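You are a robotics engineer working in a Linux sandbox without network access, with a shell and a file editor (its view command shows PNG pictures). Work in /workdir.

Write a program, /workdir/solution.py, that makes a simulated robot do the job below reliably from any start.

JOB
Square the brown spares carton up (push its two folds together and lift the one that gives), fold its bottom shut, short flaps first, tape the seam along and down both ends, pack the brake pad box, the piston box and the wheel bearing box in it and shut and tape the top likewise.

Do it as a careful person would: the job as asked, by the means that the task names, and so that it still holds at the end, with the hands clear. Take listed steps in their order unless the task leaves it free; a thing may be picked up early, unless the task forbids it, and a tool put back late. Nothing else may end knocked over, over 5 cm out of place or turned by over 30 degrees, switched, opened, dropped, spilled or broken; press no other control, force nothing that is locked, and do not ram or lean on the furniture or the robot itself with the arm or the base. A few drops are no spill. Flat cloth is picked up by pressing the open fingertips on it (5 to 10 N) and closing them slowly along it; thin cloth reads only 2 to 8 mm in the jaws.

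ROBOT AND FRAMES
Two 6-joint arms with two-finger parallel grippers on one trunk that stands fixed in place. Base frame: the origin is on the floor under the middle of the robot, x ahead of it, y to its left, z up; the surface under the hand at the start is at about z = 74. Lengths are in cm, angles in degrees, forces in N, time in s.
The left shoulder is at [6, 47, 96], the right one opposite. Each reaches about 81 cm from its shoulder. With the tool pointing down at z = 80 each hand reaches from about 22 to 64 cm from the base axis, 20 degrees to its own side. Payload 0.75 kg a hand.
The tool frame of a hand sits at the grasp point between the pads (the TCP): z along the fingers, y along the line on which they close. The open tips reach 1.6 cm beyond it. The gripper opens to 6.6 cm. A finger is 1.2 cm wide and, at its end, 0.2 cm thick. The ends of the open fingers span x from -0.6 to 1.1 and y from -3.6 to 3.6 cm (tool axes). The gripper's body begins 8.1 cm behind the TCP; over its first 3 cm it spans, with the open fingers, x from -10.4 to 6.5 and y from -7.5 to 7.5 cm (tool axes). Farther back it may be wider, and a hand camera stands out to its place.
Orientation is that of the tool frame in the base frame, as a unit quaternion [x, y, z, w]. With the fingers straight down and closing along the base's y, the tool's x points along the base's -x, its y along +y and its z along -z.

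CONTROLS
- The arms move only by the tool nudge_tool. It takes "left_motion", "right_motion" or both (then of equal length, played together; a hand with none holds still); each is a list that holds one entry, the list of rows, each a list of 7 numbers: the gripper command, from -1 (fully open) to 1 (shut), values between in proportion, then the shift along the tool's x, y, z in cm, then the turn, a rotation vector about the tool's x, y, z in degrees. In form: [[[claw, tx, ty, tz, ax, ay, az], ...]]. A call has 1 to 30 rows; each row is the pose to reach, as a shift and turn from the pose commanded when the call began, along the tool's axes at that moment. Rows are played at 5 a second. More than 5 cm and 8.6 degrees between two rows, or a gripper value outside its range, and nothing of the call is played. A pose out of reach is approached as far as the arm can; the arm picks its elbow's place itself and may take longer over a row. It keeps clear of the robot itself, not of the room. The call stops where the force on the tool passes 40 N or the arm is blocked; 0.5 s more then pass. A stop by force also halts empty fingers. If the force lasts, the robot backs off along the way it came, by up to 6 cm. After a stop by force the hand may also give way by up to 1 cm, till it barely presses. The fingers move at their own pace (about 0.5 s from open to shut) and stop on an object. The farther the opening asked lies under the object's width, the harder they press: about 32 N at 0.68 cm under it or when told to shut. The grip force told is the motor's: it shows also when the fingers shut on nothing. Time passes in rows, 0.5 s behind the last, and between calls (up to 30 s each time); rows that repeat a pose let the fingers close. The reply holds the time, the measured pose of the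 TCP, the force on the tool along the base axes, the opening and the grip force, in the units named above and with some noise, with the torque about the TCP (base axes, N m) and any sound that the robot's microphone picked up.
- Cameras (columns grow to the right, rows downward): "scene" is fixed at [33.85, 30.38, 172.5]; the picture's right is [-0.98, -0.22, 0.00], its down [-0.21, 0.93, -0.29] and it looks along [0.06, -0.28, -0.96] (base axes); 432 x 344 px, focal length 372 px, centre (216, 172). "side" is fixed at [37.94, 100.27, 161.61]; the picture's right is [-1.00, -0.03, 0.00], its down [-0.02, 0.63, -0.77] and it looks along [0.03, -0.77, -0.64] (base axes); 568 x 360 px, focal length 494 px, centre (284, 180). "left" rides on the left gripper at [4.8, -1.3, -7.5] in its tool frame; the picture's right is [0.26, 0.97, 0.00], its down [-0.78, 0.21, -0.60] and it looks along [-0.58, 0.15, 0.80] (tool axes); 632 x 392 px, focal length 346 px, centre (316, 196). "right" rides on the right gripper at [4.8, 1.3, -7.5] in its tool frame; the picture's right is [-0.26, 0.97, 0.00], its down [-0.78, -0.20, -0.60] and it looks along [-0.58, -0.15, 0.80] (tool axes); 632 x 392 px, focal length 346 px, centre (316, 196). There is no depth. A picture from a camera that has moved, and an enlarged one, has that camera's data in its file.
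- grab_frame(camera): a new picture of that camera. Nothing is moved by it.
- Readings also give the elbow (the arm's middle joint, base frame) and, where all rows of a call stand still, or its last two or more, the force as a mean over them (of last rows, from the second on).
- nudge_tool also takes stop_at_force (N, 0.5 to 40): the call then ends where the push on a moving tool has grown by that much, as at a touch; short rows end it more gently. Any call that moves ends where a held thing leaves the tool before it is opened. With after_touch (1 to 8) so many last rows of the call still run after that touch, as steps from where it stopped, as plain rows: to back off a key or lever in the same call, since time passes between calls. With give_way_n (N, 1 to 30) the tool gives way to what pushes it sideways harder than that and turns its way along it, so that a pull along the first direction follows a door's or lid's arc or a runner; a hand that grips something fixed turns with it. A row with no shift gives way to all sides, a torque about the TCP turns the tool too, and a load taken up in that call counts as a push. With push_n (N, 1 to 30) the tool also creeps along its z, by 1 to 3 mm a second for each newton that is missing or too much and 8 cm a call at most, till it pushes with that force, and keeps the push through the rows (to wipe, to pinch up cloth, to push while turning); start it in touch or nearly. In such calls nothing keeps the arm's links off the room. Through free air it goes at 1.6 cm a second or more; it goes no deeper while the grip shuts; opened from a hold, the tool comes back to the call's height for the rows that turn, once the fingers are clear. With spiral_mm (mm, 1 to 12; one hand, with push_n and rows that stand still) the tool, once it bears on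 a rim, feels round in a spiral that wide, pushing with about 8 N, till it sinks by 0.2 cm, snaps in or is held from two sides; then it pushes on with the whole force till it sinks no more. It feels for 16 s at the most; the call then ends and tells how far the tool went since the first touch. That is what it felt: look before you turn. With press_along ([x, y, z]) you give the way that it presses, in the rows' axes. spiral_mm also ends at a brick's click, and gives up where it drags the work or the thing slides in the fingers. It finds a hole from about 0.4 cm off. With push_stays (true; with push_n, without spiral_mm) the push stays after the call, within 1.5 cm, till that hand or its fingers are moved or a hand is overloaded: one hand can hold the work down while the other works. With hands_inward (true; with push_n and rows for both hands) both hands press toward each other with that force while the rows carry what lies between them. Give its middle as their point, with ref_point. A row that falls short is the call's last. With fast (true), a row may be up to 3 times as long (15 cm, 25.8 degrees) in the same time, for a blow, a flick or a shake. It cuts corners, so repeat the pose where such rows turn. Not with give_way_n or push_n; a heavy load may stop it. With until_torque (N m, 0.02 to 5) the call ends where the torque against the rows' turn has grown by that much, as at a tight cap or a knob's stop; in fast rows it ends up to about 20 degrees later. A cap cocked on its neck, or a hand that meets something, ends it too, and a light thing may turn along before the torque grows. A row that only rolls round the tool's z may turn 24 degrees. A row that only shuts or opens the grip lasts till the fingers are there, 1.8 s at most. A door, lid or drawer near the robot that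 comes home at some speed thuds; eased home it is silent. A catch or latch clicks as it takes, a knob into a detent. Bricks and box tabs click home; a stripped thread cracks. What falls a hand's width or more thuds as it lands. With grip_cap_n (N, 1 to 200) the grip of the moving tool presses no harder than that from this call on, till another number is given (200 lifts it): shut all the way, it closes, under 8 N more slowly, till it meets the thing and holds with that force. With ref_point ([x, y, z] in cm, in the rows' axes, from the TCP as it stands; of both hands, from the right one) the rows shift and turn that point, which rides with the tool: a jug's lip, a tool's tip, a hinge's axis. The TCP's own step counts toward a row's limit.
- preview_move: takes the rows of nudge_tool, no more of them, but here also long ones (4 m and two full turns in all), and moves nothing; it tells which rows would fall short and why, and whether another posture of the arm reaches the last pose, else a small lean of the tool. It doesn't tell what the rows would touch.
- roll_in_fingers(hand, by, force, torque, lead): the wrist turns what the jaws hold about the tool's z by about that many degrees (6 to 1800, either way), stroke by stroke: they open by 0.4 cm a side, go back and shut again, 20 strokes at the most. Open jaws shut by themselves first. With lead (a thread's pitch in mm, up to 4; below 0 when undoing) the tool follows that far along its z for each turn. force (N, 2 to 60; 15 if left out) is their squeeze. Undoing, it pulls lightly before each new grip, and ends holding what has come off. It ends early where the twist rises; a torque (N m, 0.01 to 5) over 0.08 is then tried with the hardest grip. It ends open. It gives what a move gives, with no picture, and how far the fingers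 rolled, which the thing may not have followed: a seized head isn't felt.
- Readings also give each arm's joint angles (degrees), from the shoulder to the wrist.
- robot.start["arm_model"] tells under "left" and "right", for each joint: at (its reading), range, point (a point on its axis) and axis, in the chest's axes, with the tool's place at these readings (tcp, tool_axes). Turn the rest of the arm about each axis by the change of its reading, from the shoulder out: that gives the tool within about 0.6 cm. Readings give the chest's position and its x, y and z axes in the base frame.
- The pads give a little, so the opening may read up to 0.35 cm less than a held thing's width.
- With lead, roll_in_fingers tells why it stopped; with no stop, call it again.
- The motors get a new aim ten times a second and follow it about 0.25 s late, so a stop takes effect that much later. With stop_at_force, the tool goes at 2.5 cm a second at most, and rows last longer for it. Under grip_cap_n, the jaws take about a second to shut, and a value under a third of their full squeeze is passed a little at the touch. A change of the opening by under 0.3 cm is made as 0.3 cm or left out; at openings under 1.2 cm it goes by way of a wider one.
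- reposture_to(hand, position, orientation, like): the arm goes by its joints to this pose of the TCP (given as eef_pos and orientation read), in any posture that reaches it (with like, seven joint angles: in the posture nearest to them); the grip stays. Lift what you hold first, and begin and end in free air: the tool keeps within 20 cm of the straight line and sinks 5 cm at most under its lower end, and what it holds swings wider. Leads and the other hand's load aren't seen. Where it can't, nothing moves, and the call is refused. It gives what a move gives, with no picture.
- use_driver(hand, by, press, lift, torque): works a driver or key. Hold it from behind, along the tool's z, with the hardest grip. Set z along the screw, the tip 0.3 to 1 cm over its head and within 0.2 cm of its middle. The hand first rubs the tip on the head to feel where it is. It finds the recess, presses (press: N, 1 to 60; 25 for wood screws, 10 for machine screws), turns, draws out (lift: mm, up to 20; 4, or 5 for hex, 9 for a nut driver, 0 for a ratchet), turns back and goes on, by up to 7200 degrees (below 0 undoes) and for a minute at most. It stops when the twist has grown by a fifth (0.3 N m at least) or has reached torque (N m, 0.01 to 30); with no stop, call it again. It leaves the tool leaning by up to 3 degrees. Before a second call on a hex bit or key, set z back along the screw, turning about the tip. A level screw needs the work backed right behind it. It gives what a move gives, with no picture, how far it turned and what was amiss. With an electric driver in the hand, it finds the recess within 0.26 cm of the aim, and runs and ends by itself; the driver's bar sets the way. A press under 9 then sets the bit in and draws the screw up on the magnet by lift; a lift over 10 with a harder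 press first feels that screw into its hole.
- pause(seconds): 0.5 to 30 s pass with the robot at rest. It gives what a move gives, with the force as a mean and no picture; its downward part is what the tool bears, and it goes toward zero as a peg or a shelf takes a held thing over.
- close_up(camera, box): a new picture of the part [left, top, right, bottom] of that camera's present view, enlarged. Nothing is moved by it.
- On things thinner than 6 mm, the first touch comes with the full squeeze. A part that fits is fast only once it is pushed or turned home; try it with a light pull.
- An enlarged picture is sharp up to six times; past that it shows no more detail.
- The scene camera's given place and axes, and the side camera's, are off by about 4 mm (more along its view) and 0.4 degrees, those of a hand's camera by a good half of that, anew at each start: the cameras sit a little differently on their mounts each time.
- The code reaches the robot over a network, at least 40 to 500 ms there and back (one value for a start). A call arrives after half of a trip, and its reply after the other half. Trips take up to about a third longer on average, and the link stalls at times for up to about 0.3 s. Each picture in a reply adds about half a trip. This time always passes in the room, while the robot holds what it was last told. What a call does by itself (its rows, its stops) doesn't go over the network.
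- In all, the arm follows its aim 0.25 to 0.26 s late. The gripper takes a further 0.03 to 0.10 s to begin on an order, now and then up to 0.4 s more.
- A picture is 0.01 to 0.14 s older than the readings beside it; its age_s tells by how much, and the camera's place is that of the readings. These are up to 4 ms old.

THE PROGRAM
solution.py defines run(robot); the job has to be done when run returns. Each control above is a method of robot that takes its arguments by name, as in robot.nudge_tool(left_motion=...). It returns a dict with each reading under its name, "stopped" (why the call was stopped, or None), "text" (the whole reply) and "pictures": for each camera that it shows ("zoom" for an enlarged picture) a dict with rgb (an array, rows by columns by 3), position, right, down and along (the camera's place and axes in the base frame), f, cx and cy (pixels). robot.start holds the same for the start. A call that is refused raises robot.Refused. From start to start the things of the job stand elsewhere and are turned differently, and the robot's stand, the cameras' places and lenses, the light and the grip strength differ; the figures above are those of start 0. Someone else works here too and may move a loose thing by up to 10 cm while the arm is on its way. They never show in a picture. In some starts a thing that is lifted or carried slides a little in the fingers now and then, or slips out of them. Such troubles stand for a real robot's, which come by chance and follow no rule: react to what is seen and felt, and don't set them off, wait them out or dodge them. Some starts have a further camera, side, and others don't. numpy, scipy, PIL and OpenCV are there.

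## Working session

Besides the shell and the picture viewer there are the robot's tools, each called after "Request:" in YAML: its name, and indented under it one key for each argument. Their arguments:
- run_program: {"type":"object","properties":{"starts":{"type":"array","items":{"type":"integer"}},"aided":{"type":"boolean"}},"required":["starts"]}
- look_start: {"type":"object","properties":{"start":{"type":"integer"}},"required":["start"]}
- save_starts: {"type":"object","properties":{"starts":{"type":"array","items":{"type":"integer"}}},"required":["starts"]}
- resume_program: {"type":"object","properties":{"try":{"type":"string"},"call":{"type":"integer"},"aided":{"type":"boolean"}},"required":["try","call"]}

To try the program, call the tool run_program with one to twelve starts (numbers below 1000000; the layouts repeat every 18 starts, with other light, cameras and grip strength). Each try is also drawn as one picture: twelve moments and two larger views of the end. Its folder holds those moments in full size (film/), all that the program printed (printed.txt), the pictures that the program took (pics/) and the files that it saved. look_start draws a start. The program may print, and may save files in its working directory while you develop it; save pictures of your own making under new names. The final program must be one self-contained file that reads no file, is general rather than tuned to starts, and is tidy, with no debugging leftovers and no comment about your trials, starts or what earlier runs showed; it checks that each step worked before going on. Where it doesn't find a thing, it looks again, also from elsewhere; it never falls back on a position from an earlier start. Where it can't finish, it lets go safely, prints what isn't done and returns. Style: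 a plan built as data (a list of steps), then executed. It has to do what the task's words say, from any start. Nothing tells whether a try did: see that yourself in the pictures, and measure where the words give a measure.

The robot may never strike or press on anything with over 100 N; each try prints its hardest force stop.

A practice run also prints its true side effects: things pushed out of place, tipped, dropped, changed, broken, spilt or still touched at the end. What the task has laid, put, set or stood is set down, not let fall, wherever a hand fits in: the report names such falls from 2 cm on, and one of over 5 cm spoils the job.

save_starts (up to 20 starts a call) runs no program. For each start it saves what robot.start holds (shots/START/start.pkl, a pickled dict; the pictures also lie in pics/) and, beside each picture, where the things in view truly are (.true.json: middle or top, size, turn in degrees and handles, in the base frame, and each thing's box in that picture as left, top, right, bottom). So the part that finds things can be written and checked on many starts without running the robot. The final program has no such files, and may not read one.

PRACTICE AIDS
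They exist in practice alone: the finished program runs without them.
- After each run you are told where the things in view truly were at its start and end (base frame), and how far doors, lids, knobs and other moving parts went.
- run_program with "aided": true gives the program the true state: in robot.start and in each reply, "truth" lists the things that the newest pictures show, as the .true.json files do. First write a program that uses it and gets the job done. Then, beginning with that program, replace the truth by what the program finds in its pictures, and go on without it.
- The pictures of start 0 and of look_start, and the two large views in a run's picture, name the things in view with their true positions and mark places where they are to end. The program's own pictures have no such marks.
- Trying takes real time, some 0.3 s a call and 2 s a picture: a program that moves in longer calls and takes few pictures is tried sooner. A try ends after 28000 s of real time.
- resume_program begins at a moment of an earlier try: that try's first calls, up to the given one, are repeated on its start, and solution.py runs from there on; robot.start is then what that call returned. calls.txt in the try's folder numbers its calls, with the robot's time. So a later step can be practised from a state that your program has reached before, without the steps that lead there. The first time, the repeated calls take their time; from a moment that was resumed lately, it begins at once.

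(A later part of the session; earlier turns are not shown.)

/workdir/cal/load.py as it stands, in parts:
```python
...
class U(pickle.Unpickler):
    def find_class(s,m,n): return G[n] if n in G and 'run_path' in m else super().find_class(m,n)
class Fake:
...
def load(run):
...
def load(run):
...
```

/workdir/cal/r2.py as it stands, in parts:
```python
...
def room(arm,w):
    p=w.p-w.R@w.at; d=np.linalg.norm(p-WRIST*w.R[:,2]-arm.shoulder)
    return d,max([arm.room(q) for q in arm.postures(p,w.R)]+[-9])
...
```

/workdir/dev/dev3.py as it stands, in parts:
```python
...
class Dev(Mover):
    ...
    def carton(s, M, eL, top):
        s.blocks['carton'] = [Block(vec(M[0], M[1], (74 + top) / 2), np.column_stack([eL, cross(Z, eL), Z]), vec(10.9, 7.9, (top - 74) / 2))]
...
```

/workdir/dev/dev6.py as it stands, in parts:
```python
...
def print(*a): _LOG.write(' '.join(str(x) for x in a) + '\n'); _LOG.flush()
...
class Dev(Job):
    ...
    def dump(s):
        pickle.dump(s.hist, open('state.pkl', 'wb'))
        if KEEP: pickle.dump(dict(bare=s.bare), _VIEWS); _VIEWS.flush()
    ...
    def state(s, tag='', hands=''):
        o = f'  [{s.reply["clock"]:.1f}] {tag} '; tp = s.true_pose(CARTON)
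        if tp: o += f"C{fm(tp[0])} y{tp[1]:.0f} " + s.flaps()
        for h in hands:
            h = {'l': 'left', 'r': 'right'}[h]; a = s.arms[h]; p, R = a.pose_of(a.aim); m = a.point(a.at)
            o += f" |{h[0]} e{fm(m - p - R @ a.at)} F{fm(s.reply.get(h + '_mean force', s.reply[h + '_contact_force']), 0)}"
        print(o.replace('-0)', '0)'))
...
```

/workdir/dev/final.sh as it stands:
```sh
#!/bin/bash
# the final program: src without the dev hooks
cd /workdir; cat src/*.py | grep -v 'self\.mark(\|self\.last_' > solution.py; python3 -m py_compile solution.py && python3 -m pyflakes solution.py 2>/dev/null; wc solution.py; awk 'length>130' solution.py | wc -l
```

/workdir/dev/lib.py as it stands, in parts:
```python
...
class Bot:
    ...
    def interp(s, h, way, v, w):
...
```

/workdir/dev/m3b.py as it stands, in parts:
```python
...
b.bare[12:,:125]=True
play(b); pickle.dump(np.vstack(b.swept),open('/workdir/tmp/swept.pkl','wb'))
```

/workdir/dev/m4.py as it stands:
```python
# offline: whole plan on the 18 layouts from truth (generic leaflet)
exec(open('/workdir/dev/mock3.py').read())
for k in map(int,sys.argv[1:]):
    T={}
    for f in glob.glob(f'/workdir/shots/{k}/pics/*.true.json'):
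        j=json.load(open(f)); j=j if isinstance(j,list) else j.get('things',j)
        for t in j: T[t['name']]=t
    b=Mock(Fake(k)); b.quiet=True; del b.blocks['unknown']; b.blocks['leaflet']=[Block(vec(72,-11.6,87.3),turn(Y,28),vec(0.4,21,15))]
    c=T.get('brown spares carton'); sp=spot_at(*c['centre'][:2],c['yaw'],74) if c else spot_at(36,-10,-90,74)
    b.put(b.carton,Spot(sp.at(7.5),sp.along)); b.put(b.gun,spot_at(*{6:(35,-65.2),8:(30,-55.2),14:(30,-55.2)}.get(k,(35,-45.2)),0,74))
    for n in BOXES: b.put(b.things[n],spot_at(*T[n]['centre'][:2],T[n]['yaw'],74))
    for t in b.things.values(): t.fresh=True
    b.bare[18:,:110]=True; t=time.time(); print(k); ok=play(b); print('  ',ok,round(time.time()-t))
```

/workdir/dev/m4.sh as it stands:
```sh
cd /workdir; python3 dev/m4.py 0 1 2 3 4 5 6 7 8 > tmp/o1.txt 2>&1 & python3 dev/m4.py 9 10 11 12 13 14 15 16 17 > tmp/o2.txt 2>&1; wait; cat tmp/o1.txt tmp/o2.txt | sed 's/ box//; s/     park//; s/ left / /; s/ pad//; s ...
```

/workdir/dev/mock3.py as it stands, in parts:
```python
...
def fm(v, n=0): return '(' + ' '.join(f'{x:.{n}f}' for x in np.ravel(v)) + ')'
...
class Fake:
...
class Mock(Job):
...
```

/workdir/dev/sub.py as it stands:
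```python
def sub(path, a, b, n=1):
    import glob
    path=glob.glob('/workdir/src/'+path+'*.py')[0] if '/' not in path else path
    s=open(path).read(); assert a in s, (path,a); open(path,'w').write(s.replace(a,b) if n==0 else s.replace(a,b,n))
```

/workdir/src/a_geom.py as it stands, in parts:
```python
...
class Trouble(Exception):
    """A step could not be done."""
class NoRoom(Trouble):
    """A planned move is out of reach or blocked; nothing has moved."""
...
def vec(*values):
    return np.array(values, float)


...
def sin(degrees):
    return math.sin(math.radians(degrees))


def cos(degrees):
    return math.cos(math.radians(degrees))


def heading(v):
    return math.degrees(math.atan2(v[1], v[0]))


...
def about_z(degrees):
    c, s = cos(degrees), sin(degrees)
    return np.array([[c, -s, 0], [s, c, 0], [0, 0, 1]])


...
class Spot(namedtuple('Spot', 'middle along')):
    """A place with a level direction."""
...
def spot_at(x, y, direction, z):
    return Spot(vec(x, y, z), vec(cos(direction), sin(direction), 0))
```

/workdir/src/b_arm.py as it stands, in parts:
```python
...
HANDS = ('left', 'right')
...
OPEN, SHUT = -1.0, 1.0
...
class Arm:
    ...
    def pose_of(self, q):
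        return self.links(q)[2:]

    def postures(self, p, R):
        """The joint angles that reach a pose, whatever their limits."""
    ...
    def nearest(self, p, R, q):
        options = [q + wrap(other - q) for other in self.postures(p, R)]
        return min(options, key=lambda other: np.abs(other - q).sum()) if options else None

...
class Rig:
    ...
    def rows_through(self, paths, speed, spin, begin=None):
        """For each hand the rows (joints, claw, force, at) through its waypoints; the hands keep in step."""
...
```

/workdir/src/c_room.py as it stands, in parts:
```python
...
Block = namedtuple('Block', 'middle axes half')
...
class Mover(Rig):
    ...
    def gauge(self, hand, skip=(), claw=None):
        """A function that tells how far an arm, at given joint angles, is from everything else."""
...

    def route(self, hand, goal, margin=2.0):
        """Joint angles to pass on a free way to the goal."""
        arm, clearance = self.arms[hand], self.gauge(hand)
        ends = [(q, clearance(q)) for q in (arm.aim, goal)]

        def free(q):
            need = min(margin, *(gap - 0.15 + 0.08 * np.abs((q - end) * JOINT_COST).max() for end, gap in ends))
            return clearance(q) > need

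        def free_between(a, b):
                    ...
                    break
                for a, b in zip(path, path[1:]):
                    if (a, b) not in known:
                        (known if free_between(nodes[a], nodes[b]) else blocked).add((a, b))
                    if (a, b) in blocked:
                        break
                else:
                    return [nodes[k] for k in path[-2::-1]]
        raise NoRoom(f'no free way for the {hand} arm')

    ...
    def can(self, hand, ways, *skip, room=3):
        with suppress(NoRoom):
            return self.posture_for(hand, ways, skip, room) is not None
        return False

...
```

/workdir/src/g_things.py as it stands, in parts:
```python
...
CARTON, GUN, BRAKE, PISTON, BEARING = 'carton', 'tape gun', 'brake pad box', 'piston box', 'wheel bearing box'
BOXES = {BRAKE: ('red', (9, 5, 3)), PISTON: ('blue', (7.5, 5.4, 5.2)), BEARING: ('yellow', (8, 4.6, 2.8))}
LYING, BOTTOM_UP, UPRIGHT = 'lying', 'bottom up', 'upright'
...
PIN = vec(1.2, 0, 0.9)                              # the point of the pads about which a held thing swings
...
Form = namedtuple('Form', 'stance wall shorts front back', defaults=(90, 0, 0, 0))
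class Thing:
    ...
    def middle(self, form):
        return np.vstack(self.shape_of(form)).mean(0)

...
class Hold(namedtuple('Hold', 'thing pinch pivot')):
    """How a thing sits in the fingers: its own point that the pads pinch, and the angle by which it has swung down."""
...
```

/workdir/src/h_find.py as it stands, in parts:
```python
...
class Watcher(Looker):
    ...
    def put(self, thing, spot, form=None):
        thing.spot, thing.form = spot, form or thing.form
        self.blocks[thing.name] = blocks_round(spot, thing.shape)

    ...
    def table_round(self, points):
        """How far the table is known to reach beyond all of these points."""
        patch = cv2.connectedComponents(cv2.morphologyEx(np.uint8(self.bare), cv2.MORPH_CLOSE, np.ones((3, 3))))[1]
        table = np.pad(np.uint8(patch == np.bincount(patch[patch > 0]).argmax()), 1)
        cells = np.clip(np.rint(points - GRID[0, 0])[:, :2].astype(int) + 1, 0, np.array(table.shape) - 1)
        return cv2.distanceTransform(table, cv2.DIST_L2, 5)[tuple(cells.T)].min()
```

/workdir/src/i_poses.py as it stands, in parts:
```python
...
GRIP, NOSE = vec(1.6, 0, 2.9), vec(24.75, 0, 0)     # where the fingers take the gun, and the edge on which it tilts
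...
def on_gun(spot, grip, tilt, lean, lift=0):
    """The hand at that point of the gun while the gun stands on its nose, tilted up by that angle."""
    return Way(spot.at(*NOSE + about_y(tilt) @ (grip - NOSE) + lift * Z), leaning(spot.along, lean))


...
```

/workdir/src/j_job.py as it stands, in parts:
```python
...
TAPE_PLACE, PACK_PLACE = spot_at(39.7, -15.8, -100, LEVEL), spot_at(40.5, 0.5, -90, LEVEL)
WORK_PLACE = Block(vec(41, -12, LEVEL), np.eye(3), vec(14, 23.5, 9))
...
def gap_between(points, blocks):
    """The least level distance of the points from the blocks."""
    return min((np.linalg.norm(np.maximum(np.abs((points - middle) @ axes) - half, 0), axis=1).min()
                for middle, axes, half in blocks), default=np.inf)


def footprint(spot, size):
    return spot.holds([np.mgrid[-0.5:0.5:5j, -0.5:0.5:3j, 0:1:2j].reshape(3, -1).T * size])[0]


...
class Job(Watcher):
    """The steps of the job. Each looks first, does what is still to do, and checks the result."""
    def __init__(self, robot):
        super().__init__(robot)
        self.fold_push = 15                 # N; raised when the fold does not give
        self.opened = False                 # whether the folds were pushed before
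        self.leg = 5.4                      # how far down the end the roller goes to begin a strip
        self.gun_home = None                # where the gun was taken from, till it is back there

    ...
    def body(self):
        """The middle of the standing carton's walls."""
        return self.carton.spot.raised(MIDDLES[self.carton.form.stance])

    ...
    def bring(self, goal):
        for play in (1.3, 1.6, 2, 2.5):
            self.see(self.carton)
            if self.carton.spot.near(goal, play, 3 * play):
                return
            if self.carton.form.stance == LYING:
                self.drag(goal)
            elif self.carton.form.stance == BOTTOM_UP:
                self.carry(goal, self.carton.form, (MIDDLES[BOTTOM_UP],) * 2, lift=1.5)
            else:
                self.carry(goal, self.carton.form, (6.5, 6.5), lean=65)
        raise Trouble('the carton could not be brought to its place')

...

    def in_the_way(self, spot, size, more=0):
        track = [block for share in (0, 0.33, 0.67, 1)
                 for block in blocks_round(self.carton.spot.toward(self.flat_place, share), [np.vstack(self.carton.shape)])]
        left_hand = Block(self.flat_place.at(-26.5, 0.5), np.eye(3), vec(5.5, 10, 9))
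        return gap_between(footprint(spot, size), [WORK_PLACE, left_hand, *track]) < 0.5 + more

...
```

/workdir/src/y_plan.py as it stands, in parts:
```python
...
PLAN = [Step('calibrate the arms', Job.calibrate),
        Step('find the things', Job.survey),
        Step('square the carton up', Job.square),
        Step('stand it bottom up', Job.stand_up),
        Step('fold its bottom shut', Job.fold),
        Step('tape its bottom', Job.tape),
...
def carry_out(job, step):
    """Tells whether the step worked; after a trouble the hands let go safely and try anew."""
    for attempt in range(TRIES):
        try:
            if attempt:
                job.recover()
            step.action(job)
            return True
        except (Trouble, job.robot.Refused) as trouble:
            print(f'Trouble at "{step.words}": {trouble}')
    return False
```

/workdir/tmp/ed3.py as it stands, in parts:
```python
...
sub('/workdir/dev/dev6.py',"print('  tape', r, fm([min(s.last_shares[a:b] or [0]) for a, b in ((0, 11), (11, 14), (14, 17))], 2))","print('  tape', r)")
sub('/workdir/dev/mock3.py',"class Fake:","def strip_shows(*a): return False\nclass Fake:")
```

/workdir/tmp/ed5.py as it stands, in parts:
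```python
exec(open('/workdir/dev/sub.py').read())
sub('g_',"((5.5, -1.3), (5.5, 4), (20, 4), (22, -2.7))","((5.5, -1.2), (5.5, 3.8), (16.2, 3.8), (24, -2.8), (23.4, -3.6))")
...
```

```bash
cd /workdir && cat > dev/m8.py <<'E'
# swept region of the carton work vs. the keep-clear zone
exec(open('/workdir/dev/mock3.py').read())
b=Mock(Fake(0)); b.quiet=2; del b.blocks['unknown']
b.put(b.gun,spot_at(35,-55,0,74)); b.put(b.carton,b.flat_place)
for n,y in zip(BOXES,(60,75,90)): b.put(b.things[n],spot_at(70,y,0,74))
for t in b.things.values(): t.fresh=True
b.clear_work_place=lambda:None; b.bare[18:,:110]=True
flat=b.carton.spot,b.carton.form
for st in PLAN[2:7]: st.action(b)
S=np.vstack(b.swept); S=S[S[:,2]-S[:,3]<83]; pickle.dump(S,open('/workdir/tmp/swept.pkl','wb'))
b.put(b.carton,*flat)
print('    '+''.join(f'{y:4d}' for y in range(36,-2,-2)))
for x in range(60,22,-2):
    o=''
    for y in range(36,-2,-2):
        d2=(S[:,3]+0.5)**2-(S[:,0]-x)**2-(S[:,1]-y)**2; k=d2>0
        z=(S[k,2]-np.sqrt(d2[k])).min()-74 if k.any() else 99
        o+=(f'{z:3.0f}' if z<9 else '  .')+('*' if b.in_the_way(spot_at(x,y,0,74),(0,0,int(sys.argv[1]))) else ' ')
    print(f'{x:3d} '+o)
E
python3 dev/m8.py 5
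```

```text
Traceback (most recent call last):
  File "/workdir/dev/m8.py", line 9, in <module>
    for st in PLAN[2:7]: st.action(b)
                         ~~~~~~~~~^^^
  File "j_job.py", line 293, in tape
  File "j_job.py", line 341, in return_gun
  File "c_room.py", line 135, in get_ready
  File "c_room.py", line 125, in posture_for
NoRoom: the right arm has no room at [ 51. -55. 104.]
```

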